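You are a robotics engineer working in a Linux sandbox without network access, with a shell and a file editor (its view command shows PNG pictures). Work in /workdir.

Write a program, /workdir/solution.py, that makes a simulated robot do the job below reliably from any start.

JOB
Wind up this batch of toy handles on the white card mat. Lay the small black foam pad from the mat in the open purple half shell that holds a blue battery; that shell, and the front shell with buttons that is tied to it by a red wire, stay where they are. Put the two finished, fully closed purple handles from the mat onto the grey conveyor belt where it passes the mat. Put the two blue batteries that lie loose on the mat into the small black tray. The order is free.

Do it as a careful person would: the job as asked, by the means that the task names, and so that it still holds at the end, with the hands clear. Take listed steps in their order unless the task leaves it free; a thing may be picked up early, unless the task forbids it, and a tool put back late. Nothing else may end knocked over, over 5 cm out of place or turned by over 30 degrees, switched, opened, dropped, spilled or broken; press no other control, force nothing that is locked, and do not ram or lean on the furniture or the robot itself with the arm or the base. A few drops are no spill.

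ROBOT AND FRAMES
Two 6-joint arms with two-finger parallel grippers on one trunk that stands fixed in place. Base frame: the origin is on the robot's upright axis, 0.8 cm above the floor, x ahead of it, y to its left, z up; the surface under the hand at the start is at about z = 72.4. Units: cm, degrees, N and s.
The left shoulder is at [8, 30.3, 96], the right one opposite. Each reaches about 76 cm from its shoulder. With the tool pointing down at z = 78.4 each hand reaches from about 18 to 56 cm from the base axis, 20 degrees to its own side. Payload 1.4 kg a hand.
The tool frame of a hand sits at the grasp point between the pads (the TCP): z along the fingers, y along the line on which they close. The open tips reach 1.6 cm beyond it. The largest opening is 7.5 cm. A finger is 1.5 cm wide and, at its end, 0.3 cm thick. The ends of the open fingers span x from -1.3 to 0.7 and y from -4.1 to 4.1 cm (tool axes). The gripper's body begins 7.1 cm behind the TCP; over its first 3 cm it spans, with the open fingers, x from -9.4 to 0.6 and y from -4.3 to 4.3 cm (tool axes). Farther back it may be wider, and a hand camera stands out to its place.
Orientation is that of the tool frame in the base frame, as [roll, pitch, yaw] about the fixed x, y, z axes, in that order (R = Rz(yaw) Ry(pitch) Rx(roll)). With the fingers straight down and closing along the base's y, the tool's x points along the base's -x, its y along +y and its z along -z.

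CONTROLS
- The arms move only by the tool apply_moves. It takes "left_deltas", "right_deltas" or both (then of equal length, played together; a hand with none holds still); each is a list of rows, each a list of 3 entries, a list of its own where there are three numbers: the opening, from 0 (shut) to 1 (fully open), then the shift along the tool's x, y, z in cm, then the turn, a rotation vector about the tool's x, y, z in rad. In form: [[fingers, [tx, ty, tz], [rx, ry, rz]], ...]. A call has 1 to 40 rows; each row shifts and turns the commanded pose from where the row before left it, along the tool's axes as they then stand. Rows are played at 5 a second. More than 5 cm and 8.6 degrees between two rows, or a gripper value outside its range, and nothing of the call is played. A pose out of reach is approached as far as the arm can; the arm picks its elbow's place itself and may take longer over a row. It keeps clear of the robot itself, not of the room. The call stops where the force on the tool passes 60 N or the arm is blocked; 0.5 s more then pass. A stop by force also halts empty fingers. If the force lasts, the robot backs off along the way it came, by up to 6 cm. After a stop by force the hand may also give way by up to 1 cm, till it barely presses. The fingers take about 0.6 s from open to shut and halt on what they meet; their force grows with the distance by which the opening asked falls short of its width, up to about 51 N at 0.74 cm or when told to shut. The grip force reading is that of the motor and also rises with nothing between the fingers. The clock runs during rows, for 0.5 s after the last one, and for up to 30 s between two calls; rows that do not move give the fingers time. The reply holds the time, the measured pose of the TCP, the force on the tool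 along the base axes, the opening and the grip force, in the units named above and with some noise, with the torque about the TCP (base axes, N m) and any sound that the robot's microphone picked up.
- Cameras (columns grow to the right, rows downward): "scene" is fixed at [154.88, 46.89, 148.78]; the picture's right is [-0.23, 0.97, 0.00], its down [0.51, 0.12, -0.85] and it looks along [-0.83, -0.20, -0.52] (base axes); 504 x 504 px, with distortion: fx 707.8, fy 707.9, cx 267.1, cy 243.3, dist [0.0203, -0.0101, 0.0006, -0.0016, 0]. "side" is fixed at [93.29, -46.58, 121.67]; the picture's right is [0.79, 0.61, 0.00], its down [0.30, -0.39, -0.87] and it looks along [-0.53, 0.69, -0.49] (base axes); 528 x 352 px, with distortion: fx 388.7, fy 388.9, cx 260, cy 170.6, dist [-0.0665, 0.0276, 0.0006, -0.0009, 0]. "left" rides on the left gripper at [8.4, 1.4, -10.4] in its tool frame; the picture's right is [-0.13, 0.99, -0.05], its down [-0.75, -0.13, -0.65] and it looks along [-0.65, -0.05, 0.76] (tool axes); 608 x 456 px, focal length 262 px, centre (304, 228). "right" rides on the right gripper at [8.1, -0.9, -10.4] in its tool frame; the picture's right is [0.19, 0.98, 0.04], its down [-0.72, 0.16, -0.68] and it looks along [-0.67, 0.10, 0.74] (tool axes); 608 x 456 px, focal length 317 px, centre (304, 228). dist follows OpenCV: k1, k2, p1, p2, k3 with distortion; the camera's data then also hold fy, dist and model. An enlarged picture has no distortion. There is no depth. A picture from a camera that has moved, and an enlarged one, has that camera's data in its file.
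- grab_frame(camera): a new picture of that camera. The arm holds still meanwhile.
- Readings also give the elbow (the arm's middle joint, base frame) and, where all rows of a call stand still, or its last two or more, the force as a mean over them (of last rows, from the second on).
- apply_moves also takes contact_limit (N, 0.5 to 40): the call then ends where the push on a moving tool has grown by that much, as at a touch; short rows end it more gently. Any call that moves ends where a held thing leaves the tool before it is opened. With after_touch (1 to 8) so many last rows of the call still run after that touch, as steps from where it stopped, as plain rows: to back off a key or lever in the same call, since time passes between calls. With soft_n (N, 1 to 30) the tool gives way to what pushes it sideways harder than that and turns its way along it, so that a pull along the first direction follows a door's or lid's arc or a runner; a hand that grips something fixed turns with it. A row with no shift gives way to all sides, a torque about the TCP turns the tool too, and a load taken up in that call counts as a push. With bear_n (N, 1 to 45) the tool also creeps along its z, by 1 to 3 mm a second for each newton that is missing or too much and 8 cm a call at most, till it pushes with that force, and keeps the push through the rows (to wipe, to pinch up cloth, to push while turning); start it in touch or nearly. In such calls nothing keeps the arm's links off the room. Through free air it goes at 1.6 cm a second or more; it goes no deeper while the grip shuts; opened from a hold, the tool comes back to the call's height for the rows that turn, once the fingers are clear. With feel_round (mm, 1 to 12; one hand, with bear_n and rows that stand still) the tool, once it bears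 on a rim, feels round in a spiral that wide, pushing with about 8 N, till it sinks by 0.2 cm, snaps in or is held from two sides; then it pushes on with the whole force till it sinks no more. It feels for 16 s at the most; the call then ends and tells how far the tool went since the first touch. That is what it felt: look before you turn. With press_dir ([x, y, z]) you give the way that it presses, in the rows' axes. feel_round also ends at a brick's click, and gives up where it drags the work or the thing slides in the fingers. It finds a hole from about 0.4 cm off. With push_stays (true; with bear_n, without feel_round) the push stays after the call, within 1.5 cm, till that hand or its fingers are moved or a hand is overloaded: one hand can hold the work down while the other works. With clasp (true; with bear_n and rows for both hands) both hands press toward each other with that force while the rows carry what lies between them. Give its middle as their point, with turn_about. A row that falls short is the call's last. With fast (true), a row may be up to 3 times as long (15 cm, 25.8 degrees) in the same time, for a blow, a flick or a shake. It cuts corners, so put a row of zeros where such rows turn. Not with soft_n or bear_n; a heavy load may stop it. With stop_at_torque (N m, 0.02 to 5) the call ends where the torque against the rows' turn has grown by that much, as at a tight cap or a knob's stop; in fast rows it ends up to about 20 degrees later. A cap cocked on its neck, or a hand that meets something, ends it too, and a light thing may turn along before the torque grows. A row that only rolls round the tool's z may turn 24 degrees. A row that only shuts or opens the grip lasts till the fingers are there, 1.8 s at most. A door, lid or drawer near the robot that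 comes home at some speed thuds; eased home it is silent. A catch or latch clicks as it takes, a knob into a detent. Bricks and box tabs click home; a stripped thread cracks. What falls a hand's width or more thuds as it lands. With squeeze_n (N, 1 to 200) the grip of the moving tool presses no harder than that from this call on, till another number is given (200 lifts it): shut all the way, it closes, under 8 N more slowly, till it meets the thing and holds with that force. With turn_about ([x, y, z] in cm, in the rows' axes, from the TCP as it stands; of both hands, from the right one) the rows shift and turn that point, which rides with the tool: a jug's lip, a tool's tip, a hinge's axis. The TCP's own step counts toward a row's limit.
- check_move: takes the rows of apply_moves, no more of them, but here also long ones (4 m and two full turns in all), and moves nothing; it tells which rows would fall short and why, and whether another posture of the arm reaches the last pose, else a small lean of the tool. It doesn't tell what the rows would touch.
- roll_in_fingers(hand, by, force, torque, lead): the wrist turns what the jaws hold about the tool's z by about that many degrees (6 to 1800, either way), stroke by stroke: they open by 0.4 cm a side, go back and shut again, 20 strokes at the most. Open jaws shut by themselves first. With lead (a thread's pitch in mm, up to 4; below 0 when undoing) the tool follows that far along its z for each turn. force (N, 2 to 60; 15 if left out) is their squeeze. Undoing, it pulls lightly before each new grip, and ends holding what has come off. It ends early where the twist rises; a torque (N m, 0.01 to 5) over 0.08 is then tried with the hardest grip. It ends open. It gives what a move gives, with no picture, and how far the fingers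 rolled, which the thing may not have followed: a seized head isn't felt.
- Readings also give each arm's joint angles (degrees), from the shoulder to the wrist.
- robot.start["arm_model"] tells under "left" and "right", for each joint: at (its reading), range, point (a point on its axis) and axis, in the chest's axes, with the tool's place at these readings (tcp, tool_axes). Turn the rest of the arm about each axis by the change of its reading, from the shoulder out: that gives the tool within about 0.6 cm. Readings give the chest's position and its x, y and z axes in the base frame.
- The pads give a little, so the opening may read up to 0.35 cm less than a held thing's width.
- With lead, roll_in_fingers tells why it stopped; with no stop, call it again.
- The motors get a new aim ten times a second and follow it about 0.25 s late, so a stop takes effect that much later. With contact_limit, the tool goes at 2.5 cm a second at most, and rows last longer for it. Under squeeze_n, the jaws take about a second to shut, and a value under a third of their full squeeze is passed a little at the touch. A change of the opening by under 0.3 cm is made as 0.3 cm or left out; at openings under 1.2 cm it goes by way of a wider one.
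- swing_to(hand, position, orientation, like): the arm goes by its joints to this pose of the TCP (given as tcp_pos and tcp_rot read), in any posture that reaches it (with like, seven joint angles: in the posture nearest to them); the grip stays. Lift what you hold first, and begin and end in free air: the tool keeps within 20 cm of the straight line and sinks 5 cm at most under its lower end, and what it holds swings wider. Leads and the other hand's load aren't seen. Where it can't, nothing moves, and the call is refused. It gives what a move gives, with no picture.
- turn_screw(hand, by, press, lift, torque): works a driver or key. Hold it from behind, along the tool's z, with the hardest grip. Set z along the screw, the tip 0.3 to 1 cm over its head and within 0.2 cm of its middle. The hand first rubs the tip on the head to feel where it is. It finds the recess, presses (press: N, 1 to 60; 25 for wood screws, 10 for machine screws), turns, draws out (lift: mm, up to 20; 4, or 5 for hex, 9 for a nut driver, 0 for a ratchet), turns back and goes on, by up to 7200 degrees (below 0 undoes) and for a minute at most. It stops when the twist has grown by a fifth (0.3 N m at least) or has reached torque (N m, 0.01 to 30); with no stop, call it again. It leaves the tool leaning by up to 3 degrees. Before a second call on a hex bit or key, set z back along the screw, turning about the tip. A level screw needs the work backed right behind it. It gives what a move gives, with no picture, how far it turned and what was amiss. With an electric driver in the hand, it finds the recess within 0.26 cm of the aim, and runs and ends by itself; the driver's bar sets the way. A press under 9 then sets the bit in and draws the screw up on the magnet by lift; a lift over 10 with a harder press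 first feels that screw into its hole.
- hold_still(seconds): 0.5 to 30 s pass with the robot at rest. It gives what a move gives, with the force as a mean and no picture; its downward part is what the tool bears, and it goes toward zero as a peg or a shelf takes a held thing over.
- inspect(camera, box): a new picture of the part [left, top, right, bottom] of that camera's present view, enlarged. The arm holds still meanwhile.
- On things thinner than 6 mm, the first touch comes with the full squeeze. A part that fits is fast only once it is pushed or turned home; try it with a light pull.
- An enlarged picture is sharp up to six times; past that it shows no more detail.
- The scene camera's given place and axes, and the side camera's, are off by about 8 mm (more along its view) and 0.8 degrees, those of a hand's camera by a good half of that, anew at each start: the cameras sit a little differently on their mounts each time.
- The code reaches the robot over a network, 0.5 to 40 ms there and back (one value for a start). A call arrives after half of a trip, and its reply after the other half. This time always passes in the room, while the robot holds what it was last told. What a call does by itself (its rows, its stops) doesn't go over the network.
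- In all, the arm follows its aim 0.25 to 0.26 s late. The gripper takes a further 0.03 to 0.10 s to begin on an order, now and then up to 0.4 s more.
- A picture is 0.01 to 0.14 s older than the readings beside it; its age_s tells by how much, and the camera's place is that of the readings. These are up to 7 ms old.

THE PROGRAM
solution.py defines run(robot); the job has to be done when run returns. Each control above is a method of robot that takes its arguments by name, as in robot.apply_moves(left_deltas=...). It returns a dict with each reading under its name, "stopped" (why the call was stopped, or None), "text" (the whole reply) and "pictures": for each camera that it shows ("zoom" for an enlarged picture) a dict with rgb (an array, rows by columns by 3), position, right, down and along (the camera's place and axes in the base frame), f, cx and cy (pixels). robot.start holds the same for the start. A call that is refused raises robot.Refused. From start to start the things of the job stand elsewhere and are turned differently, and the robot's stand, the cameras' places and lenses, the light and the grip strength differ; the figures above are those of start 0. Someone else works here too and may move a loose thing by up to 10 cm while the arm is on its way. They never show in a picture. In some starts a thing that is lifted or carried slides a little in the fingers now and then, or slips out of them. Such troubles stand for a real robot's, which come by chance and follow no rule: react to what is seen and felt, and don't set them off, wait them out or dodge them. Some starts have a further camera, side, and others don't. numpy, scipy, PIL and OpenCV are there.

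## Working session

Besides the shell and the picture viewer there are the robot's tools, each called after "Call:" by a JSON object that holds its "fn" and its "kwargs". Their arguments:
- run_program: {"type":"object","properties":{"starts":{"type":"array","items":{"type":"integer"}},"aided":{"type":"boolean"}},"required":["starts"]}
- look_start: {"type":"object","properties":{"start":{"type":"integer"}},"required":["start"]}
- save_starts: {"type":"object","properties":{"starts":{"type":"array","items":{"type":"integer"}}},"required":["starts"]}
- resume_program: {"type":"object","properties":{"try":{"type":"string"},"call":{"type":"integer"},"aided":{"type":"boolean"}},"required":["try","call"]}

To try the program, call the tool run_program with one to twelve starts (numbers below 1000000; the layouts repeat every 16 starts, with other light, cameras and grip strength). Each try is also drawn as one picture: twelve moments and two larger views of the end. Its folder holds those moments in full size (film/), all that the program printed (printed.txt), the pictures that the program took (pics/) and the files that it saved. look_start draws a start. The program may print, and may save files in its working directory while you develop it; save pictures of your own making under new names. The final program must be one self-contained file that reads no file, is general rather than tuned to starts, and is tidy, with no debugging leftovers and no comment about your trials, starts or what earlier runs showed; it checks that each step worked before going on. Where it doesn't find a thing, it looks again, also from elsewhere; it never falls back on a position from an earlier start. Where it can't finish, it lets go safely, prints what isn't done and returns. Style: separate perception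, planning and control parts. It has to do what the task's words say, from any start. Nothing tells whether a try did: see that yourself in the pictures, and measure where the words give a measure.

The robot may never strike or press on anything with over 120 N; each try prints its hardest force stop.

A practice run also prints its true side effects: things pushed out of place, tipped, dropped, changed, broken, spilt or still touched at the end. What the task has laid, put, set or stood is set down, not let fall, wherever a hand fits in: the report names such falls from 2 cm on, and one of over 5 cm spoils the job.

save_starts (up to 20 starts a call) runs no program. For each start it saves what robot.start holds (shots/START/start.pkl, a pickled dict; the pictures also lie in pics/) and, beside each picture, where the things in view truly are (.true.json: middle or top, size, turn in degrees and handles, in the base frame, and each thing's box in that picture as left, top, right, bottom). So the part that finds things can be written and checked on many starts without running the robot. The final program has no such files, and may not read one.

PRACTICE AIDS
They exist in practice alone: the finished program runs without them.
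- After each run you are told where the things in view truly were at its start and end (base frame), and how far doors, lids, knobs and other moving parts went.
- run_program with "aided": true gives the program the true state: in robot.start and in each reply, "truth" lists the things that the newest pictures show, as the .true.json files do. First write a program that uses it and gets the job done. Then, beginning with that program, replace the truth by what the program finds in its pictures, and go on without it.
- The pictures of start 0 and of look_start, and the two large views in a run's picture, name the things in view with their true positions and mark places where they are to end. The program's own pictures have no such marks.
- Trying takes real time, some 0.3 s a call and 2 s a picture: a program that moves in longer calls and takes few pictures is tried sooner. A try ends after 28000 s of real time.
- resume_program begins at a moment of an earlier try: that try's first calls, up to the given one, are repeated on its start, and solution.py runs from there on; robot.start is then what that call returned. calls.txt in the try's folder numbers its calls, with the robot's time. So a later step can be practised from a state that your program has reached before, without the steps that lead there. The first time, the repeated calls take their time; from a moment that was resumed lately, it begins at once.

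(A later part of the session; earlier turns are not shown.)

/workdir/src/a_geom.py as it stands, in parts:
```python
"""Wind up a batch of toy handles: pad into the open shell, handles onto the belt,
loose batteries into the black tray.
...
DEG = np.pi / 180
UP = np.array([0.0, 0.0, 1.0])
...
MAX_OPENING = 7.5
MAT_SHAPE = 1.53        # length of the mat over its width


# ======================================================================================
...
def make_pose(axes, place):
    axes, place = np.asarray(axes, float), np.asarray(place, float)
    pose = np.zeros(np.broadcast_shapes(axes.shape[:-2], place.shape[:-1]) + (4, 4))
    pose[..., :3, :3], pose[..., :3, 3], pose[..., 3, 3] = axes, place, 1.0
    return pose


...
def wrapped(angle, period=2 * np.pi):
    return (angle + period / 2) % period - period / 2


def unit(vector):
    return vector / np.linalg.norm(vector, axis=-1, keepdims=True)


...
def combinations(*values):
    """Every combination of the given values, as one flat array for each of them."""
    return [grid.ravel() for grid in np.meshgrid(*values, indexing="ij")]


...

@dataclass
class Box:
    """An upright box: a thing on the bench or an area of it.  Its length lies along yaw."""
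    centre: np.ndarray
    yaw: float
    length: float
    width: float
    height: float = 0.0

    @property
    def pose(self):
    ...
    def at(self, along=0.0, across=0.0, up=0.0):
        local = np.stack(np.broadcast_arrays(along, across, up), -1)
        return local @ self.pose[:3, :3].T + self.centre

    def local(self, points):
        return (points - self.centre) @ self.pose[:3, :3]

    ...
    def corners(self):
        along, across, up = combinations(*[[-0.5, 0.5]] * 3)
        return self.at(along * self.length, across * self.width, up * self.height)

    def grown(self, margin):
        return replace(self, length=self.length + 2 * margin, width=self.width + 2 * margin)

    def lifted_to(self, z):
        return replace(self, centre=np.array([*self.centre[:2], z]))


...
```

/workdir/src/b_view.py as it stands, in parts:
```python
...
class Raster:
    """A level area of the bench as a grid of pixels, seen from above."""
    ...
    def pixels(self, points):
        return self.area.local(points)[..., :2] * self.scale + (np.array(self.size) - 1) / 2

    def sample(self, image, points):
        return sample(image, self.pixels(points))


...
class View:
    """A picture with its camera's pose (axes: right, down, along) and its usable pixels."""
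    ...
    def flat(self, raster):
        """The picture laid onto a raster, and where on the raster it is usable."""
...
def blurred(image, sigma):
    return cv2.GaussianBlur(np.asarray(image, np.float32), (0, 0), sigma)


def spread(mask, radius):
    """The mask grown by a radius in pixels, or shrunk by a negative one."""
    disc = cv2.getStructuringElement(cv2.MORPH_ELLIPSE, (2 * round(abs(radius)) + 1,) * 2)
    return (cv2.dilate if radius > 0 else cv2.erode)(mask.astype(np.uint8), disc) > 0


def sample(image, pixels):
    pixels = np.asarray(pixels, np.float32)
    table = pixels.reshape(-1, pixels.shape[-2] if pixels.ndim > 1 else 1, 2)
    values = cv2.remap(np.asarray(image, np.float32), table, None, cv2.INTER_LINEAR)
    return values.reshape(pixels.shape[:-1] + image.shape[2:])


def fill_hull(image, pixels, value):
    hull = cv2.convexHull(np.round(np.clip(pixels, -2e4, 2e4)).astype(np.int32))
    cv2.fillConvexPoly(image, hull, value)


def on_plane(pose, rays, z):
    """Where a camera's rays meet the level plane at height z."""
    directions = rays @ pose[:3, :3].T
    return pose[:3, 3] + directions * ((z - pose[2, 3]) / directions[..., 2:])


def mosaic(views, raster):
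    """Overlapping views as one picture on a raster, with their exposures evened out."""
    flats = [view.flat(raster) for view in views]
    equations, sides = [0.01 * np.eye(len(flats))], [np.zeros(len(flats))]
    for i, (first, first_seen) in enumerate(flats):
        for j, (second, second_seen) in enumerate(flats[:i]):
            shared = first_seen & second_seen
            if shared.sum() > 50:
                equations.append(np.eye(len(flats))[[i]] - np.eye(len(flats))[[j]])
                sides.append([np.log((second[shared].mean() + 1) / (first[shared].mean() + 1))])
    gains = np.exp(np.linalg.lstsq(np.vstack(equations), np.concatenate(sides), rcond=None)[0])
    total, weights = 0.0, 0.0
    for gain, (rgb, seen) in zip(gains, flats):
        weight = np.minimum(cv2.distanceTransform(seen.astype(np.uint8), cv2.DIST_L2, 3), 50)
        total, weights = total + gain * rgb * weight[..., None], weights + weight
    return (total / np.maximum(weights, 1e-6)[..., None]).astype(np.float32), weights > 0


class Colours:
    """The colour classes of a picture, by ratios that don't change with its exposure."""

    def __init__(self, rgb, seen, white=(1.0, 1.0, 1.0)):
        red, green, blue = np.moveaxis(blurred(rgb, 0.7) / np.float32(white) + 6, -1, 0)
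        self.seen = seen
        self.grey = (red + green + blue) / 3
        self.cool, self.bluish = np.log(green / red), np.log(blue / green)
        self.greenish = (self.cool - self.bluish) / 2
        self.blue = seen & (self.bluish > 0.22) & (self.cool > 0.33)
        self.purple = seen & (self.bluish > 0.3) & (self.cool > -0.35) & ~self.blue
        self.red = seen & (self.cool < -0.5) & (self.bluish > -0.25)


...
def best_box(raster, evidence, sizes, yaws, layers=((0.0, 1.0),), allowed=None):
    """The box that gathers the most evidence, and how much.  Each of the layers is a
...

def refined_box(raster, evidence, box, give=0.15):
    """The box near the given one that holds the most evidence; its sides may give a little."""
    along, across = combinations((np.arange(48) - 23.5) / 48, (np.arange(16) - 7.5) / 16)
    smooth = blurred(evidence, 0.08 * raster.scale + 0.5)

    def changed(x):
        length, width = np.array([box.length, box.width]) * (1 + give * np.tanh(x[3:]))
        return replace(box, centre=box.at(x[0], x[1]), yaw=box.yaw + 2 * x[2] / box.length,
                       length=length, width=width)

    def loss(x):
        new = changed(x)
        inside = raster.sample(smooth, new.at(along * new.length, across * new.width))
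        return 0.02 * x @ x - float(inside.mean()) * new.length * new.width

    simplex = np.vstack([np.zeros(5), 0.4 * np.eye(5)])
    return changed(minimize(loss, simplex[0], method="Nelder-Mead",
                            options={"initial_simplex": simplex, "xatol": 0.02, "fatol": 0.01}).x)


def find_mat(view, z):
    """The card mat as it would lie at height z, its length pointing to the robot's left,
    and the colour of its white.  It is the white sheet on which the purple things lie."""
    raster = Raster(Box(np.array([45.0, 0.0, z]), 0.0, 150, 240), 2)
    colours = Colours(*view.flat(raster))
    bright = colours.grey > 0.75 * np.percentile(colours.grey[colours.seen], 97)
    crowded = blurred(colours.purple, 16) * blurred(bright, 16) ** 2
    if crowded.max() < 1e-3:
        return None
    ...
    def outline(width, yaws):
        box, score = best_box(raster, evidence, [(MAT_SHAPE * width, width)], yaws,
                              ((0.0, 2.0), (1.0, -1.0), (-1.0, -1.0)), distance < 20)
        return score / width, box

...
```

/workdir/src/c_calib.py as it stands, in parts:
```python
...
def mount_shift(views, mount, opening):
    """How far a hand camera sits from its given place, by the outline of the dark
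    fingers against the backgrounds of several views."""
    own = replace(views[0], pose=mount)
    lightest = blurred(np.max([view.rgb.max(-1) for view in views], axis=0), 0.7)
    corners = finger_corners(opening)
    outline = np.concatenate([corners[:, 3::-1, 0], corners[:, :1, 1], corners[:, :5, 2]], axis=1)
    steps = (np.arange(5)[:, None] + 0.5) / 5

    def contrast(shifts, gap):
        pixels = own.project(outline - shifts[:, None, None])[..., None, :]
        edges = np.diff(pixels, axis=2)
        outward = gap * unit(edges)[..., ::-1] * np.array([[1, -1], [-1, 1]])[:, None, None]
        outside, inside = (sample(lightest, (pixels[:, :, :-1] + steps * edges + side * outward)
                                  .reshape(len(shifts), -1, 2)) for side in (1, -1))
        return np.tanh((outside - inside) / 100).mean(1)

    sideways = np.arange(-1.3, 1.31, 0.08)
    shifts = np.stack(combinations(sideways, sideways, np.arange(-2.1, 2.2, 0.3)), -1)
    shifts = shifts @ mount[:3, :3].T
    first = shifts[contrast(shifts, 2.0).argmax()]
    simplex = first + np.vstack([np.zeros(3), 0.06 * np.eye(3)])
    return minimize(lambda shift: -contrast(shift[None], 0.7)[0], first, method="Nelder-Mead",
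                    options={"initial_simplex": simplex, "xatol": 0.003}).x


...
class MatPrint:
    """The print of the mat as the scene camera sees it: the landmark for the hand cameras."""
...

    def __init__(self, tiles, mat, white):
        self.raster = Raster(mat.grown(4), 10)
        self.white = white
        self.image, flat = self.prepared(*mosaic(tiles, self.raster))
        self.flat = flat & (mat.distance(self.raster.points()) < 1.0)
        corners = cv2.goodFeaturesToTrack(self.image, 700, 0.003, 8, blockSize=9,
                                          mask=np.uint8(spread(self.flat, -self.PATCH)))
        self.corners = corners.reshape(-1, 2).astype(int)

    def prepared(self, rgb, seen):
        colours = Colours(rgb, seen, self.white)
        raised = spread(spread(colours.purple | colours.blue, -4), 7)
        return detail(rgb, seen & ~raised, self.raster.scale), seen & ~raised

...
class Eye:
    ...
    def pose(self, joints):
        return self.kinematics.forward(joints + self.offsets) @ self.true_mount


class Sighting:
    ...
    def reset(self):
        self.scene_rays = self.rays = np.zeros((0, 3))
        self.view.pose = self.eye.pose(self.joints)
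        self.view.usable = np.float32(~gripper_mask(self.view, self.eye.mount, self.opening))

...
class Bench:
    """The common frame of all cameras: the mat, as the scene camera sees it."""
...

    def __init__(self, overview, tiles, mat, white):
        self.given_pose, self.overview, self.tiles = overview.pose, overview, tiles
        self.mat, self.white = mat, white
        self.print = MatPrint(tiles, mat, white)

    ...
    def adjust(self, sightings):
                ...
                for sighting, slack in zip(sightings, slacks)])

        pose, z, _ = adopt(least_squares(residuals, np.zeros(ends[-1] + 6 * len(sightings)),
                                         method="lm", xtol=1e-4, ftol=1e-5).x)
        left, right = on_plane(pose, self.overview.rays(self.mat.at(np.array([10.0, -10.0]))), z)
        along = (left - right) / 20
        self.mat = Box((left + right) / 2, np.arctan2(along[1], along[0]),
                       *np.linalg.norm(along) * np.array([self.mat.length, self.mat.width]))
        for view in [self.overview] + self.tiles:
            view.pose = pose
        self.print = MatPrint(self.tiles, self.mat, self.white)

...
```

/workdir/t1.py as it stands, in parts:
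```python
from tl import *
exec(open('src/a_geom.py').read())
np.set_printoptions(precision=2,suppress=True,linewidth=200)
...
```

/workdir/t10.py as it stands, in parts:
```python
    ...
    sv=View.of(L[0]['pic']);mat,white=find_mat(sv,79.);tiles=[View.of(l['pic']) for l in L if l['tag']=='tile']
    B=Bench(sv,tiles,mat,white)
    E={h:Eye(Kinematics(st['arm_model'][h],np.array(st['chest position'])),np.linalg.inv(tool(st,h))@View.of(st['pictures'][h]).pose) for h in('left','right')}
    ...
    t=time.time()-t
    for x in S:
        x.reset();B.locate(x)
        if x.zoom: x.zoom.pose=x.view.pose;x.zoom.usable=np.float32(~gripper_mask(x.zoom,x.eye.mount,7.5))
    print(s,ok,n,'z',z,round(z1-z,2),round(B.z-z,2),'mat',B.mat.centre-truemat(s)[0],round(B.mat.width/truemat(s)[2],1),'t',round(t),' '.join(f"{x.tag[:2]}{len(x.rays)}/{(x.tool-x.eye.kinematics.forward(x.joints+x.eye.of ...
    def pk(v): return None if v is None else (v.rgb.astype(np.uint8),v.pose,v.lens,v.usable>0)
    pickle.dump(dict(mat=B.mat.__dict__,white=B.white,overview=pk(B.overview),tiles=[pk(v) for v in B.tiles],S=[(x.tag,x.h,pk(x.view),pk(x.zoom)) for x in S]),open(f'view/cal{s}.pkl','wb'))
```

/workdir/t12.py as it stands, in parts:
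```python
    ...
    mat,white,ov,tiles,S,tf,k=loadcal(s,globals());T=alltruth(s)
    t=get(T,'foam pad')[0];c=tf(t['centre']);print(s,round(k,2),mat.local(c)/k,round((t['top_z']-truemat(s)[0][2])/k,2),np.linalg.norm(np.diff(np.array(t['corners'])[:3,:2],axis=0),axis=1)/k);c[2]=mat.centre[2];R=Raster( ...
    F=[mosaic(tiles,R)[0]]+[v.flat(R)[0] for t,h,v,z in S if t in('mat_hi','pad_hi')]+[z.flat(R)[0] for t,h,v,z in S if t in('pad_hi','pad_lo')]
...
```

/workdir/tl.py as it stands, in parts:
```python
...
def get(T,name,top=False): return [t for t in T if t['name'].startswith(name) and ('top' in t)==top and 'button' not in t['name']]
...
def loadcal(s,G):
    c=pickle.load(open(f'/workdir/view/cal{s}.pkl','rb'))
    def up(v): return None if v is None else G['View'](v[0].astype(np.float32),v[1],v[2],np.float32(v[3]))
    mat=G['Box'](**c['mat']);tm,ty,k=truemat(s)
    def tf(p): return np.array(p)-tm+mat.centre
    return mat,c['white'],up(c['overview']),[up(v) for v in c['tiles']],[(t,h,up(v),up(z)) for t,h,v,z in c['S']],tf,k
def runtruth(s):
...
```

View /workdir/view/a.png

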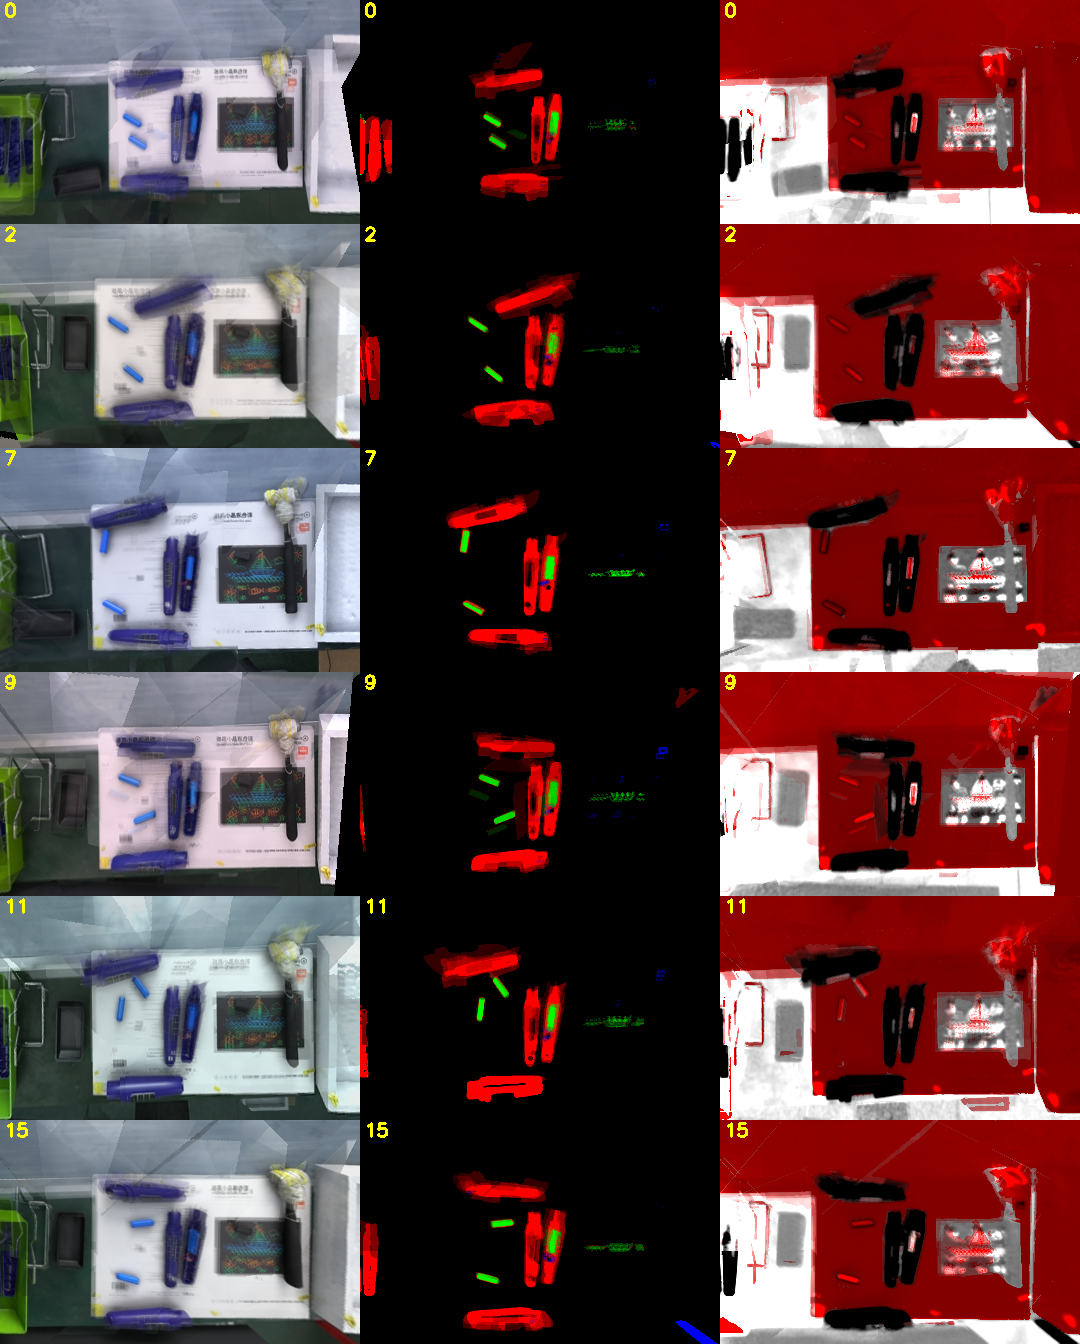

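```bash
cd /workdir && python - <<'E'
s=open('src/a_geom.py').read()
s=s.replace('''    """An upright box: a thing on the bench or an area of it.  Its length lies along yaw."""''','''    """An area of the bench or a box that stands on it.  Its length lies along yaw."""''')
s=s.replace('''        along, across, up = combinations(*[[-0.5, 0.5]] * 3)''','''        along, across, up = combinations([-0.5, 0.5], [-0.5, 0.5], [0.0, 1.0])''')
s=s.replace('''MAT_SHAPE = 1.53        # length of the mat over its width
''','''MAT_SHAPE = 1.53        # length of the mat over its width
MAT_WIDTH = 32.2        # the width of mat with which the shapes of the things go
''')
open('src/a_geom.py','w').write(s)
s=open('src/b_view.py').read()
i=s.index('def mosaic(');j=s.index('class Colours')
s=s[:i]+'''def stitched(tiles):
    """Overlapping enlargements of one camera as one view, with their exposures evened out."""
    lens = tiles[0].lens.copy()
    centres = np.array([tile.lens[:2, 2] for tile in tiles])
    lens[:2, 2] = centres.max(0)
    size = tuple((np.ptp(centres, axis=0) + tiles[0].size).astype(int))
    parts = [[cv2.warpAffine(image, (lens @ np.linalg.inv(tile.lens))[:2], size)
              for image in (tile.rgb, tile.usable)] for tile in tiles]
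    equations, sides = [0.01 * np.eye(len(parts))], [np.zeros(len(parts))]
    for i, (first, first_seen) in enumerate(parts):
        for j, (second, second_seen) in enumerate(parts[:i]):
            shared = first_seen * second_seen > 0.99
            if shared.sum() > 50:
                equations.append(np.eye(len(parts))[[i]] - np.eye(len(parts))[[j]])
                sides.append([np.log((second[shared].mean() + 1) / (first[shared].mean() + 1))])
    gains = np.exp(np.linalg.lstsq(np.vstack(equations), np.concatenate(sides), rcond=None)[0])
    total, weights = 0.0, 0.0
    for gain, (rgb, seen) in zip(gains, parts):
        weight = np.minimum(cv2.distanceTransform(np.uint8(seen > 0.99), cv2.DIST_L2, 3), 80)
        total, weights = total + float(gain) * rgb * weight[..., None], weights + weight
    return View(total / np.maximum(weights, 1e-6)[..., None], tiles[0].pose, lens,
                np.float32(weights > 0))


'''+s[j:]
i=s.index('def refined_box(');j=s.index('def find_mat')
s=s[:i]+'''def climbed(score, steps, precision):
    """The peak of a score near zero, sought in first steps of the given sizes."""
    simplex = np.vstack([np.zeros(len(steps)), np.diag(steps)])
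    return minimize(lambda x: -score(x), simplex[0], method="Nelder-Mead",
                    options={"initial_simplex": simplex, "xatol": precision, "fatol": np.inf}).x


'''+s[j:]
open('src/b_view.py','w').write(s)
s=open('src/c_calib.py').read()
s=s.replace('''    simplex = first + np.vstack([np.zeros(3), 0.06 * np.eye(3)])
    return minimize(lambda shift: -contrast(shift[None], 0.7)[0], first, method="Nelder-Mead",
                    options={"initial_simplex": simplex, "xatol": 0.003}).x
''','''    return first + climbed(lambda x: contrast((first + x)[None], 0.7)[0], [0.06] * 3, 0.003)
''')
s=s.replace("def __init__(self, tiles, mat, white):","def __init__(self, closeup, mat, white):").replace("self.prepared(*mosaic(tiles, self.raster))","self.prepared(*closeup.flat(self.raster))")
s=s.replace("overview, tiles, mat, white","overview, closeup, mat, white").replace("self.given_pose, self.overview, self.tiles = overview.pose, overview, tiles","self.given_pose, self.overview, self.closeup = overview.pose, overview, closeup").replace("MatPrint(tiles,","MatPrint(closeup,").replace("MatPrint(self.tiles,","MatPrint(self.closeup,")
s=s.replace('''        for view in [self.overview] + self.tiles:
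            view.pose = pose
''','''        self.overview.pose = self.closeup.pose = pose
''')
open('src/c_calib.py','w').write(s)
s=open('t10.py').read()
s=s.replace("B=Bench(sv,tiles,mat,white)","B=Bench(sv,stitched(tiles),mat,white)").replace("tiles=[pk(v) for v in B.tiles]","tiles=[pk(B.closeup)]").replace("v.rgb.astype(np.uint8)","v.rgb.clip(0,255).astype(np.uint8)")
s=s.replace("    for x in S:\n        x.reset()","    S=[x for x in S if np.any(x.eye.offsets)]\n    for x in S:\n        x.reset()").replace(''',' '.join(f"{x.tag''',''',''and ' '.join(f"{x.tag''')
open('t10.py','w').write(s)
E
cat > src/d_things.py <<'E'


# ======================================================================================
# Perception: the things of the job
# ======================================================================================

def rings(sections, arc=(0, 360)):
    """Points on a round body.  A section is its place along the axis, height and radius."""
    angles = np.radians(np.arange(arc[0], arc[1] + 1, 30))
    return np.array([[along, radius * np.cos(angle), height + radius * np.sin(angle)]
                     for along, height, radius in sections for angle in angles])


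def slab(length, width, height):
    return np.stack(combinations([-length / 2, length / 2], [-width / 2, width / 2], [height]), -1)


def blue_evidence(colours):
    blue = spread(spread(colours.blue, 1), -1)
    return np.where(blue, 1.0, colours.purple - 1.0)


def purple_evidence(colours):
    body = ndimage.binary_fill_holes(spread(spread(colours.purple, 1), -1))
    return np.where(body, 1.0, colours.blue - 1.0)


def black_evidence(colours):
    tint = np.maximum(np.abs(colours.greenish) / 0.075, np.abs(colours.bluish) / 0.25)
    return np.clip(np.minimum(2 - 2 * tint, (125 - colours.grey) / 20), -1, 1)


@dataclass(eq=False)
class Kind:
    """A kind of thing: the corners of its shape, and which colours speak for it (1)
    or against it (-1)."""
    name: str
    shape: np.ndarray
    evidence: object

    def placed(self, centre, yaw, scale):
        return Thing(centre, yaw, *scale * np.ptp(self.shape, axis=0), self)


@dataclass(eq=False)
class Thing(Box):
    kind: Kind = None

    def points(self):
        scale = [self.length, self.width, self.height] / np.ptp(self.kind.shape, axis=0)
        return self.at(*(self.kind.shape * scale).T)

    def moved(self, along, across, swing):
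        """Shifted, and turned so that its ends swing by that much."""
        return replace(self, centre=self.at(along, across), yaw=self.yaw + 2 * swing / self.length)


BODY = [(-8.2, 1.15, 1.15), (3.9, 1.75, 1.75), (8.2, 1.95, 1.15)]
HANDLE = Kind("handle", rings(BODY), purple_evidence)
OPEN_SHELL = Kind("open shell", rings(BODY, (180, 360)), purple_evidence)
FRONT_SHELL = Kind("front shell", rings([(x, 0, r + 0.1) for x, _, r in BODY], (0, 180)),
                   purple_evidence)
BATTERY = Kind("battery", rings([(-2.4, 0.65, 0.65), (2.4, 0.65, 0.65)]), blue_evidence)
TRAY = Kind("tray", np.vstack([slab(10.6, 4.8, 0), slab(11.8, 5.9, 1.6)]), black_evidence)
PAD = Kind("foam pad", np.vstack([slab(3.3, 1.3, 0), slab(3.3, 1.3, 1.0)]), black_evidence)


class Silhouettes:
    """What several views say about one kind of thing near one place."""

    def __init__(self, views, white, thing, others=()):
        self.raster = Raster(Box(thing.centre, thing.yaw + np.pi / 2, thing.width, thing.length)
                             .grown(2.5 + 1.5 * thing.height), 10)
        self.layers = []
        for view in views:
            camera = view.pose[:3, 3]
            colours = Colours(*view.flat(self.raster), white)
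            seen = np.uint8(colours.seen & steep(view, self.raster))
            for other in others:
                if other.height > 0.6 * thing.height and other.kind is not TRAY:
                    fill_hull(seen, self.cast(camera, other), 0)
            maps = np.stack([thing.kind.evidence(colours) * seen, seen, np.ones_like(seen)], -1)
            if seen.any():
                self.layers.append((camera, np.float32(np.cumsum(maps, axis=1) - maps / 2)))

    def cast(self, camera, thing):
        return self.raster.pixels(on_plane(make_pose(np.eye(3), camera), thing.points() - camera,
                                           self.raster.area.centre[2]))

    def sums(self, thing):
        """For each view: the evidence, the seen area and the whole area in the thing's outline."""
        sums = np.zeros((len(self.layers), 3))
        for k, (camera, table) in enumerate(self.layers):
            hull = cv2.convexHull(np.float32(self.cast(camera, thing)))[:, 0]
            edges = np.roll(hull, -1, axis=0) - hull
            places = hull[:, None] + edges[:, None] * (np.arange(24)[:, None] + 0.5) / 24
            sums[k] = edges[:, 1] @ sample(table, np.clip(places, 0, np.array(self.raster.size) - 1)).mean(1)
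        return sums / self.raster.scale ** 2

    def support(self, thing):
        """The share of the thing's seen outline that has its colour, and how many views'
        worth of it is seen."""
        evidence, seen, area = self.sums(thing).T
        return 0.5 + 0.5 * evidence.sum() / max(seen.sum(), 1e-3), (seen / np.maximum(area, 1)).sum()

    def fitted(self, thing, give=0.0):
        """The thing where it fits best; its size may give by that share."""
        def changed(x):
            scale = 1 + give * np.tanh(x[3:].sum())
            return replace(thing.moved(*x[:3]), length=scale * thing.length,
                           width=scale * thing.width, height=scale * thing.height)

        return changed(climbed(lambda x: self.sums(changed(x))[:, 0].sum() - 0.1 * x @ x,
                               [0.5] * (4 if give else 3), 0.02))


class PadEdges:
    """The pad is as black as the print that it may lie on, so it is found by its edges."""

    EDGES = np.array([(a, a | bit) for a in range(8) for bit in (1, 2, 4) if not a & bit])

    def __init__(self, views, pad):
        self.raster = Raster(Box(pad.centre, 0.0, 11, 11), 20)
        self.layers = []
        for view in views:
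            rgb, seen = view.flat(self.raster)
            shade = np.log(rgb.max(-1) + 10)
            inner = self.raster.sample(seen & steep(view, self.raster), pad.grown(0.5).corners())
            if inner.min() > 0.5:
                black = np.median(shade[pad.distance(self.raster.points()) < 0])
                light = np.clip((shade - black - 0.45) / 0.3, 0, 1)
                dark = np.minimum(shade, black + 0.5)
                self.layers.append((view.pose[:3, 3], blurred(np.stack([dark, light], -1), 1.0)))

    def scores(self, pad, shifts=np.zeros((1, 3)), gap=1.5):
        """How well the views show the pad's edges, from 0 to 1, at each of the shifts."""
        corners, total = pad.corners(), np.zeros(len(shifts))
        offsets = self.raster.pixels(self.raster.area.centre + shifts) - self.raster.pixels(
            self.raster.area.centre)
        middles = pad.local(corners[self.EDGES].mean(1)) - pad.height / 2 * UP
        for camera, image in self.layers:
            ends = self.raster.pixels(on_plane(make_pose(np.eye(3), camera), corners - camera,
                                               pad.centre[2]))[self.EDGES]
            towards = pad.local(camera) - pad.height / 2 * UP - middles
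            ends = ends[(np.round(middles, 3) * towards > 0).any(1)]
            spans = ends[:, 1] - ends[:, 0]
            places = ends[:, :1] + spans[:, None] * np.linspace(0.1, 0.9, 8)[:, None]
            normals = gap * (unit(spans)[:, ::-1] * [1, -1])[:, None]
            inside = ends.mean((0, 1)) + (places - ends.mean((0, 1))) * np.resize([0.75, 0.35], 8)[:, None]
            one, other, within = (sample(image, (offsets[:, None, None] + p).reshape(len(shifts), -1, 2))
                                  .reshape(len(shifts), -1, 8, 2)
                                  for p in (places + normals, places - normals, inside))
            steps = np.abs(np.tanh((one - other)[..., 0] / 0.07).mean(-1))
            total += (np.average(steps, axis=1, weights=np.linalg.norm(spans, axis=1))
                      - 3 * within[..., 1].mean((1, 2)))
        return total / max(len(self.layers), 1)

    def searched(self, pad, reach, yaws):
        steps = np.arange(-reach, reach + 0.01, 0.12)
        shifts = np.stack(combinations(steps, steps, [0.0]), -1)
        scores = np.array([self.scores(replace(pad, yaw=yaw), shifts, 2.5) for yaw in yaws])
        yaw, shift = np.unravel_index(scores.argmax(), scores.shape)
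        pad = replace(pad, centre=pad.centre + shifts[shift], yaw=yaws[yaw])

        def changed(x):
            return replace(pad.moved(*x[:3]), width=pad.width + 0.35 * np.tanh(3 * x[3]),
                           height=pad.height + 0.35 * np.tanh(3 * x[4]))

        pad = changed(climbed(lambda x: self.scores(changed(x))[0], [0.1] * 5, 0.01))
        return pad, self.scores(pad)[0]


def steep(view, raster):
    """Where a view looks down steeply enough to tell places."""
    return unit(view.pose[:3, 3] - raster.points())[..., 2] > 0.4


@dataclass
class Layout:
    """What lies where on the bench."""
    mat: Box
    belt: Box
    things: list

    def all(self, kind):
        return [thing for thing in self.things if thing.kind is kind]

    def one(self, kind):
        return next(iter(self.all(kind)), None)

    def without(self, *gone):
        return replace(self, things=[thing for thing in self.things
                                     if not any(thing is other for other in gone)])


class Finder:
    """Finds the things of the job in a set of located views."""

    def __init__(self, bench, views):
        self.mat, self.white, self.views = bench.mat, bench.white, views
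        self.scale = bench.mat.width / MAT_WIDTH

    def layout(self):
        things = self.purple_things()
        things += self.batteries(things)
        things += self.trays(things) + self.pads(things)
        return Layout(self.mat, self.belt(), things)

    def fused(self, raster, evidence):
        """The mean evidence of the views on a raster."""
        total, count = 0.0, 0.3
        for view in self.views:
            colours = Colours(*view.flat(raster), self.white)
            seen = colours.seen & steep(view, raster)
            total, count = total + evidence(colours) * seen, count + seen
        return total / count

    def candidates(self, kind, raster, evidence, allowed, least, count, layers=((0.0, 1.0),)):
        """Places where the evidence has the outline of a kind, the best first."""
        points, evidence, allowed = raster.points(), evidence.copy(), allowed.copy()
        model = kind.placed(self.mat.centre, 0.0, self.scale)
        size = (0.95 * model.length, 0.85 * model.width)
        for _ in range(count):
            box, score = best_box(raster, evidence, [size], np.arange(0, np.pi, min(1.4 / size[0], 0.3)),
                                  layers, allowed)
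            if score < least * size[0] * size[1]:
                return
            yield replace(model, centre=box.lifted_to(self.mat.centre[2]).centre, yaw=box.yaw)
            distance = box.distance(points)
            evidence[distance < 0.3], allowed[distance < 0.3] = evidence.min(), False

    def purple_things(self):
        """The open shell by the battery in it, the front shell beside it, and the handles."""
        zone = Box(self.mat.at(-4, -4, 1.3 * self.scale), self.mat.yaw,
                   self.mat.length + 10, self.mat.width + 22)
        raster = Raster(zone.grown(9), 3)
        blue = self.fused(raster, lambda colours: colours.blue)
        evidence = np.minimum(self.fused(raster, purple_evidence) + blue, 1)
        bars = list(self.candidates(HANDLE, raster, evidence, zone.distance(raster.points()) < 0, 0.3, 7))
        filled = [bar for bar in bars
                  if blue[bar.distance(raster.points()) < -0.2].sum() > 2.0 * raster.scale ** 2]
        shell = min((bar for bar in filled if self.mat.distance(bar.centre) < 0), default=None,
                    key=lambda bar: self.mat.distance(bar.centre))
        bars = [bar for bar in bars if bar not in filled]
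        if shell is not None:
            front = min(bars, key=lambda bar: np.linalg.norm(bar.centre - shell.centre), default=None)
            if front is not None and np.linalg.norm(front.centre - shell.centre) < 8:
                bars[bars.index(front)] = FRONT_SHELL.placed(front.centre, front.yaw, self.scale)
            bars.append(OPEN_SHELL.placed(shell.centre, shell.yaw, self.scale))
        for k, bar in enumerate(bars):
            shown = Silhouettes(self.views, self.white, bar, bars[:k] + bars[k + 1:])
            bars[k] = max((shown.fitted(replace(bar, yaw=bar.yaw + half), 0.08) for half in (0, np.pi)),
                          key=lambda fit: shown.sums(fit)[:, 0].sum())
        return bars

    def confirmed(self, candidates, others, least):
        for thing in candidates:
            shown = Silhouettes(self.views, self.white, thing, others)
            thing = shown.fitted(thing, 0.08)
            share, seen = shown.support(thing)
            thing.dbg = (share, seen)
            if share > least and seen > 0.5:
                yield thing

    def batteries(self, others):
        raster = Raster(self.mat.grown(22).lifted_to(self.mat.centre[2] + 0.7), 4)
        allowed = np.ones(raster.size[::-1], bool)
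        for other in others:
            allowed &= other.distance(raster.points()) > -0.2
        allowed &= self.mat.local(raster.points())[..., 0] < self.mat.length / 2
        found = self.candidates(BATTERY, raster, self.fused(raster, blue_evidence), allowed, 0.0, 5)
        return list(self.confirmed(found, others, 0.0))

    def trays(self, others):
        raster = Raster(self.mat.grown(28).lifted_to(self.mat.centre[2] + 1.0), 2)
        distance = self.mat.distance(raster.points())
        evidence = self.fused(raster, lambda colours: np.maximum(black_evidence(colours),
                                                                 2.0 * colours.blue - 1))
        found = self.candidates(TRAY, raster, np.where(distance > 0, evidence, -1),
                                (distance > 1) & (distance < 20), 0.7, 1,
                                ((0.0, 1.0), (1.0, 1.0), (2.3, -1.0)))
        return list(self.confirmed(found, others, 0.0))

    def pads(self, others):
        raster = Raster(self.mat.grown(5).lifted_to(self.mat.centre[2] + 0.3), 6)

        def darkness(colours):
            shade = np.uint8(40 * np.log(np.where(colours.seen, colours.grey, 70)))
            return np.clip((cv2.medianBlur(shade, 33) - np.float32(shade)) / 16, 0, 1)

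        allowed = self.mat.distance(raster.points()) < 2
        evidence = self.fused(raster, darkness)
        for other in others:
            evidence[other.distance(raster.points()) < 0.2] = 0
        fits = [PadEdges(self.views, pad).searched(pad, 0.96, np.arange(0, 180, 6) * DEG)
                for pad in self.candidates(PAD, raster, evidence, allowed, 0.05, 8,
                                           ((0.0, 1.0), (0.5, 0.5), (1.2, -0.5)))]
        print([(self.mat.local(p.centre)[:2].round().tolist(), round(float(s), 2)) for p, s in fits])
        return [pad for pad, score in sorted(fits, key=lambda fit: fit[1])[-1:] if score > 0.4]

    def belt(self):
        """The stretch of the belt along the mat, from its near edge on."""
        raster = Raster(self.mat.grown(16), 3)
        evidence = self.fused(raster, lambda colours: np.where(
            (colours.cool + colours.bluish > 0.08) & (colours.bluish > 0) & (colours.bluish < 0.25)
            & (colours.grey > 65), 1.0, spread(colours.purple, 2) - 1.0))
        along, across = combinations(np.linspace(-0.75, 0.5, 60) * self.mat.length,
                                     np.linspace(-2.75, 2.75, 12))
        edges = [Box(self.mat.at(0, -self.mat.width / 2 - gap), self.mat.yaw + skew, 0, 0)
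                 for gap, skew in zip(*combinations(np.arange(-2, 10, 0.25), np.arange(-12, 13) * DEG))]
        steps = [np.mean(raster.sample(evidence, edge.at(along, across)) * -np.sign(across))
                 for edge in edges]
        edge, width = edges[np.argmax(steps)], 0.7 * self.mat.width
        print('belt', round(max(steps), 2), end=' ')
        return Box(edge.at(0, -width / 2, -0.2), edge.yaw, self.mat.length, width) if max(steps) > 0.3 else None
E
sed -i 's/^@dataclass\nclass Box/XX/' src/a_geom.py; python - <<'E'
s=open('/workdir/src/a_geom.py').read().replace("@dataclass\nclass Box","@dataclass(eq=False)\nclass Box");open('/workdir/src/a_geom.py','w').write(s)
E
cat > t14.py <<'E'
from tl import *
import sys,time,types
for f in ('a_geom','b_view','c_calib','d_things'): exec(open(f'src/{f}.py').read())
N={'handle':'finished handle','open shell':'toy handle number one','front shell':'front shell','battery':'spare batt','tray':'small parts','foam pad':'foam pad'}
for s in map(int,sys.argv[1:]):
    mat,white,ov,tiles,S,tf,k=loadcal(s,globals());T=runtruth(s)
    V=[ov]+tiles+[v for t,h,v,z in S if t in('mat_hi','matr_hi','batt_hi','shell_hi')]
    t=time.time();L=Finder(types.SimpleNamespace(mat=mat,white=white),V).layout();o=f'#{s} t{time.time()-t:.0f} '
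    b=get(T,'conveyor',1)[0];tb=Box(tf(b['top']),b['yaw']*DEG,*b['size']);o+=f'belt {tb.distance(L.belt.at(np.array([-20,15]),L.belt.width/2))} '
    for th in L.things:
        c=get(T,N[th.kind.name])
        if not c: o+=th.kind.name[:2]+'? ';continue
        t=min(c,key=lambda t:np.linalg.norm(tf(t['centre'])-th.centre));e=th.local(tf(t['centre']))
        y=(t['yaw']+90)*DEG if 'yaw' in t else np.arctan2(*np.diff(t['corners'],axis=0)[0,1::-1])
        o+=f"{th.kind.name[:2]}({e[0]:.1f},{e[1]:.1f},{wrapped(th.yaw-y,np.pi*(2 if th.length>15 else 1))/DEG:.0f}|{th.width/np.ptp(th.kind.shape[:,1])/k:.2f}"+(f" {th.dbg[0]:.2f}" if hasattr(th,'dbg') else '')+') '
    print(o,flush=True)
E
export OMP_NUM_THREADS=1 OPENBLAS_NUM_THREADS=1; (python t10.py 0 & python t10.py 1; wait) >/dev/null;  (python t14.py 0 1 2 4 5 6 7 > /tmp/a & python t14.py 8 9 11 13 14 15 19 >/tmp/b; wait); cat /tmp/a /tmp/b
```

```text
[([4.0, 3.0], 0.54), ([-18.0, 9.0], 0.63), ([-25.0, 11.0], 0.61), ([25.0, 17.0], 0.57), ([4.0, -5.0], 0.62), ([25.0, 12.0], 0.68), ([25.0, 8.0], 0.83), ([25.0, 3.0], 0.83)]
belt 0.66 #0 t4 belt [1.18 1.42] ha(-0.1,-0.4,-1|1.00) ha(0.5,0.3,-0|0.98) fr(1.1,-0.3,0|0.95) op(0.3,-0.3,0|1.01) ba(-0.4,-0.1,-1|0.96 0.92) ba(-0.4,-0.1,0|0.96 0.91) ba(-12.4,5.2,-27|0.94 0.01) ba(-10.8,7.8,-19|0.93 0.02) ba(-11.7,6.3,-17|0.95 0.02) tr(-0.4,-0.5,0|1.00 0.94) fo(8.1,-16.5,75|0.75) 
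[([4.0, 4.0], 0.57), ([-25.0, -10.0], 0.32), ([25.0, -11.0], 0.0), ([25.0, -7.0], 0.12), ([25.0, -3.0], 0.36), ([25.0, -1.0], 0.63), ([26.0, 2.0], 0.55), ([26.0, 6.0], 0.64)]
belt 0.36 #1 t4 belt [0.78 1.58] ha(0.6,0.1,1|0.98) ha(0.5,0.2,1|1.00) fr(0.7,-0.3,1|0.96) op(0.3,-0.2,1|0.98) ba(-0.1,0.0,1|0.95 0.82) ba(-0.1,-0.2,1|0.97 0.78) ba(-10.3,3.7,-38|0.95 0.04) ba(-11.0,2.3,-49|0.95 0.04) tr(0.0,0.0,0|0.99 0.93) fo(-12.3,15.8,71|0.81) 
[([-20.0, 10.0], 0.6), ([4.0, 4.0], 0.35), ([27.0, -13.0], -0.12), ([27.0, -9.0], -0.12), ([27.0, -4.0], 0.38), ([27.0, -1.0], 0.43), ([26.0, 3.0], 0.4), ([-29.0, -11.0], 0.23)]
belt 0.44 #2 t4 belt [0.63 1.09] ha(-0.0,-0.1,-1|0.97) ha(0.5,0.1,0|0.97) fr(0.6,-0.0,-0|0.96) op(0.5,0.1,-0|0.95) ba(0.0,-0.0,-1|0.95 0.85) ba(0.1,-0.2,-1|0.93 0.85) ba(6.9,27.3,57|0.96 0.50) tr(0.1,0.2,-1|0.99 0.94) fo(29.8,-14.4,-15|1.04) 
[([4.0, 5.0], 0.4), ([5.0, -6.0], 0.2), ([-21.0, 10.0], 0.62), ([-23.0, 14.0], 0.31), ([31.0, 18.0], 0.73), ([-29.0, 1.0], 0.67), ([-30.0, -2.0], 0.65), ([-30.0, -5.0], 0.59)]
belt 0.62 #4 t4 belt [0.91 1.24] ha(0.7,-0.1,-1|0.99) ha(1.1,-0.1,-1|0.99) fr(0.4,0.3,-1|0.99) op(0.0,0.4,-1|0.99) ba(0.5,0.0,-0|0.96 0.94) ba(0.2,0.4,-1|0.97 0.94) ba(-31.2,6.9,80|0.94 0.60) ba(-12.8,6.6,78|0.95 0.06) tr(0.3,0.5,-2|1.01 0.96) fo(-21.4,-21.9,-14|0.98) 
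[([-18.0, 10.0], 0.6), ([4.0, 4.0], 0.55), ([24.0, -13.0], 0.15), ([24.0, -9.0], 0.42), ([4.0, -5.0], 0.4), ([-26.0, -9.0], 0.23), ([24.0, -6.0], 0.46), ([25.0, -2.0], 0.7)]
belt 0.56 #5 t4 belt [1.38 1.4 ] ha(-0.0,-0.3,-1|0.97) ha(0.2,-0.3,0|0.97) fr(1.0,-0.2,0|0.95) op(0.5,-0.1,0|0.96) ba(0.1,-0.4,1|0.94 0.80) ba(-0.1,-0.3,0|0.92 0.82) ba(-8.1,5.6,1|0.90 0.05) ba(2.9,24.2,-72|0.97 0.50) tr(-0.2,0.2,0|0.98 0.93) fo(-3.3,16.1,75|0.70) 
[([-20.0, 10.0], 0.62), ([20.0, 19.0], 0.48), ([25.0, 19.0], 0.46), ([5.0, 4.0], 0.35), ([4.0, -5.0], 0.56), ([22.0, 9.0], 0.51), ([-7.0, -7.0], 0.56), ([28.0, 7.0], 0.81)]
belt 0.54 #6 t4 belt [1.36 1.49] ha(-0.2,-0.4,-1|0.99) ha(0.2,-0.5,-0|0.98) fr(1.4,-0.4,-1|0.93) op(0.4,-0.4,-1|0.97) ba(0.3,-0.6,-1|0.97 0.90) ba(-0.0,-0.5,-0|0.94 0.90) ba(-15.9,-1.3,33|0.98 0.03) ba(-14.2,-5.0,17|0.95 0.01) ba(-15.3,-4.0,23|0.94 0.01) tr(0.8,-0.4,-1|1.02 0.95) fo(11.6,-18.1,75|0.78) 
[([5.0, 5.0], 0.34), ([12.0, 6.0], 0.43), ([22.0, 7.0], 0.6), ([-21.0, 11.0], 0.56), ([6.0, -7.0], 0.44), ([25.0, 5.0], 0.6), ([10.0, -5.0], 0.67), ([10.0, -15.0], 0.71)]
belt 0.55 #7 t4 belt [1.74 1.28] ha(1.1,-0.4,-0|1.01) ha(1.2,0.3,1|1.00) fr(0.7,0.6,-0|0.98) op(0.2,0.6,-0|1.00) ba(0.0,0.9,0|1.00 0.88) ba(0.7,-0.6,-0|0.94 0.79) ba(-36.1,7.2,-31|0.97 0.59) tr(1.7,-0.4,1|1.08 0.96) fo(-0.3,9.8,-17|1.12) 
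[([-20.0, 10.0], 0.56), ([4.0, 4.0], 0.53), ([28.0, -14.0], -0.02), ([28.0, -10.0], -0.1), ([28.0, -2.0], 0.43), ([28.0, -1.0], 0.62), ([28.0, 4.0], 0.52), ([28.0, 8.0], 0.58)]
belt 0.64 #8 t4 belt [1.  1.3] ha(0.7,0.1,1|0.97) ha(0.2,-0.1,0|0.98) fr(0.3,-0.2,0|0.98) op(0.2,-0.2,-0|0.97) ba(-0.1,-0.0,-0|0.96 0.95) ba(-0.1,-0.0,-0|0.94 0.89) ba(-6.8,7.5,48|0.96 0.04) ba(-7.0,5.3,45|0.94 0.05) ba(-7.8,6.3,34|0.92 0.03) tr(-0.1,-0.0,-0|0.99 0.94) fo(-4.3,18.3,76|0.75) 
[([-20.0, 10.0], 0.52), ([5.0, 4.0], 0.39), ([28.0, 1.0], 0.31), ([28.0, -4.0], 0.27), ([28.0, -9.0], 0.42), ([28.0, 4.0], 0.8), ([28.0, -13.0], 0.61), ([28.0, 7.0], 0.82)]
belt 0.65 #9 t4 belt [1.45 1.49] ha(0.2,-0.2,-1|0.97) ha(0.5,0.3,0|0.97) fr(0.7,-0.1,-0|0.93) op(0.3,-0.2,-1|1.00) ba(-0.1,-0.2,0|0.96 0.96) ba(-0.2,-0.1,-0|0.95 0.93) ba(-10.8,7.6,27|0.93 0.04) ba(-9.8,6.6,31|0.97 0.03) ba(-11.1,7.7,22|0.92 0.02) tr(0.2,-0.3,-0|0.98 0.93) fo(-12.0,18.5,77|0.73) 
[([-21.0, 11.0], 0.69), ([28.0, -4.0], -0.16), ([28.0, -0.0], 0.61), ([29.0, 4.0], 0.56), ([28.0, 8.0], 0.68), ([29.0, 12.0], 0.64), ([29.0, 16.0], 0.57), ([5.0, -5.0], 0.44)]
belt 0.52 #11 t4 belt [1.9  1.25] ha(-0.2,0.3,-0|0.98) ha(0.4,0.5,0|1.01) fr(0.8,0.2,-1|0.96) op(0.5,0.3,-1|0.97) ba(0.6,0.4,-1|0.96 0.91) ba(-0.1,-0.7,-1|0.95 0.82) ba(-9.9,-8.0,-65|0.93 0.04) tr(-0.8,-0.4,-1|1.01 0.94) fo(30.2,-16.9,-12|0.91) 
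[([-20.0, 10.0], 0.55), ([23.0, 8.0], 0.43), ([4.0, 4.0], 0.39), ([15.0, 18.0], 0.09), ([9.0, 18.0], 0.21), ([19.0, 18.0], 0.53), ([5.0, -6.0], 0.39), ([27.0, -13.0], 0.17)]
belt 0.56 #13 t4 belt [1.25 1.15] ha(0.3,0.1,1|0.99) ha(0.4,-0.0,1|0.98) fr(0.3,0.1,0|0.95) op(0.3,0.1,-0|0.97) ba(0.2,0.0,0|0.96 0.92) ba(0.3,0.0,1|0.94 0.91) ba(-13.3,6.6,-2|0.92 0.06) ba(3.0,30.2,86|0.98 0.50) tr(-0.2,0.4,-0|1.01 0.94) fo(29.2,-15.3,-12|0.95) 
[([4.0, 4.0], 0.48), ([-20.0, 9.0], 0.46), ([28.0, 8.0], 0.61), ([28.0, 3.0], 0.62), ([28.0, -1.0], 0.63), ([28.0, -6.0], 0.34), ([28.0, 12.0], 0.51), ([28.0, 15.0], 0.44)]
belt 0.5 #14 t4 belt [1.78 1.21] ha(0.3,0.1,-0|0.99) ha(-0.2,0.1,0|0.97) fr(1.2,0.4,0|0.94) op(0.3,0.4,-0|0.98) ba(0.1,0.4,0|0.96 0.90) ba(0.3,0.3,-1|0.95 0.87) ba(-12.6,-0.4,-76|0.94 0.05) ba(-12.5,-0.9,-82|0.94 0.04) ba(-12.8,-0.3,-75|0.94 0.05) tr(0.3,0.4,-0|0.99 0.92) fo(3.8,-18.1,75|0.77) 
[([-21.0, 10.0], 0.53), ([28.0, -11.0], 0.19), ([28.0, -9.0], 0.32), ([4.0, 5.0], 0.43), ([28.0, -4.0], 0.4), ([28.0, -1.0], 0.45), ([28.0, 3.0], 0.45), ([28.0, 8.0], 0.45)]
belt 0.51 #15 t4 belt [0.85 1.78] ha(0.3,-0.2,-0|1.02) ha(0.4,0.2,0|0.98) fr(0.6,-0.3,0|0.96) op(0.4,-0.2,-0|0.96) ba(-0.1,-0.1,0|0.96 0.89) ba(-0.1,-0.2,-0|0.96 0.89) ba(-11.9,-0.3,22|0.94 0.13) ba(-4.1,30.2,74|0.98 0.50) tr(0.2,-0.2,1|0.98 0.92) fo(30.3,-15.0,-16|1.08) 
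[([4.0, 3.0], 0.15), ([-18.0, 8.0], 0.53), ([18.0, 8.0], 0.5), ([5.0, -5.0], 0.22), ([19.0, 17.0], 0.39), ([9.0, -13.0], 0.69), ([-23.0, 15.0], 0.53), ([11.0, 5.0], 0.28)]
belt 0.53 #19 t4 belt [0.78 0.6 ] ha(0.4,0.1,-1|1.00) ha(0.3,0.3,0|0.99) fr(0.4,0.1,-0|0.96) op(-0.0,0.1,0|1.01) ba(-0.1,0.2,0|0.97 0.94) ba(-0.1,0.2,1|0.96 0.93) tr(-0.3,0.2,0|1.00 0.91) fo(-0.9,8.7,-21|1.10) 
```

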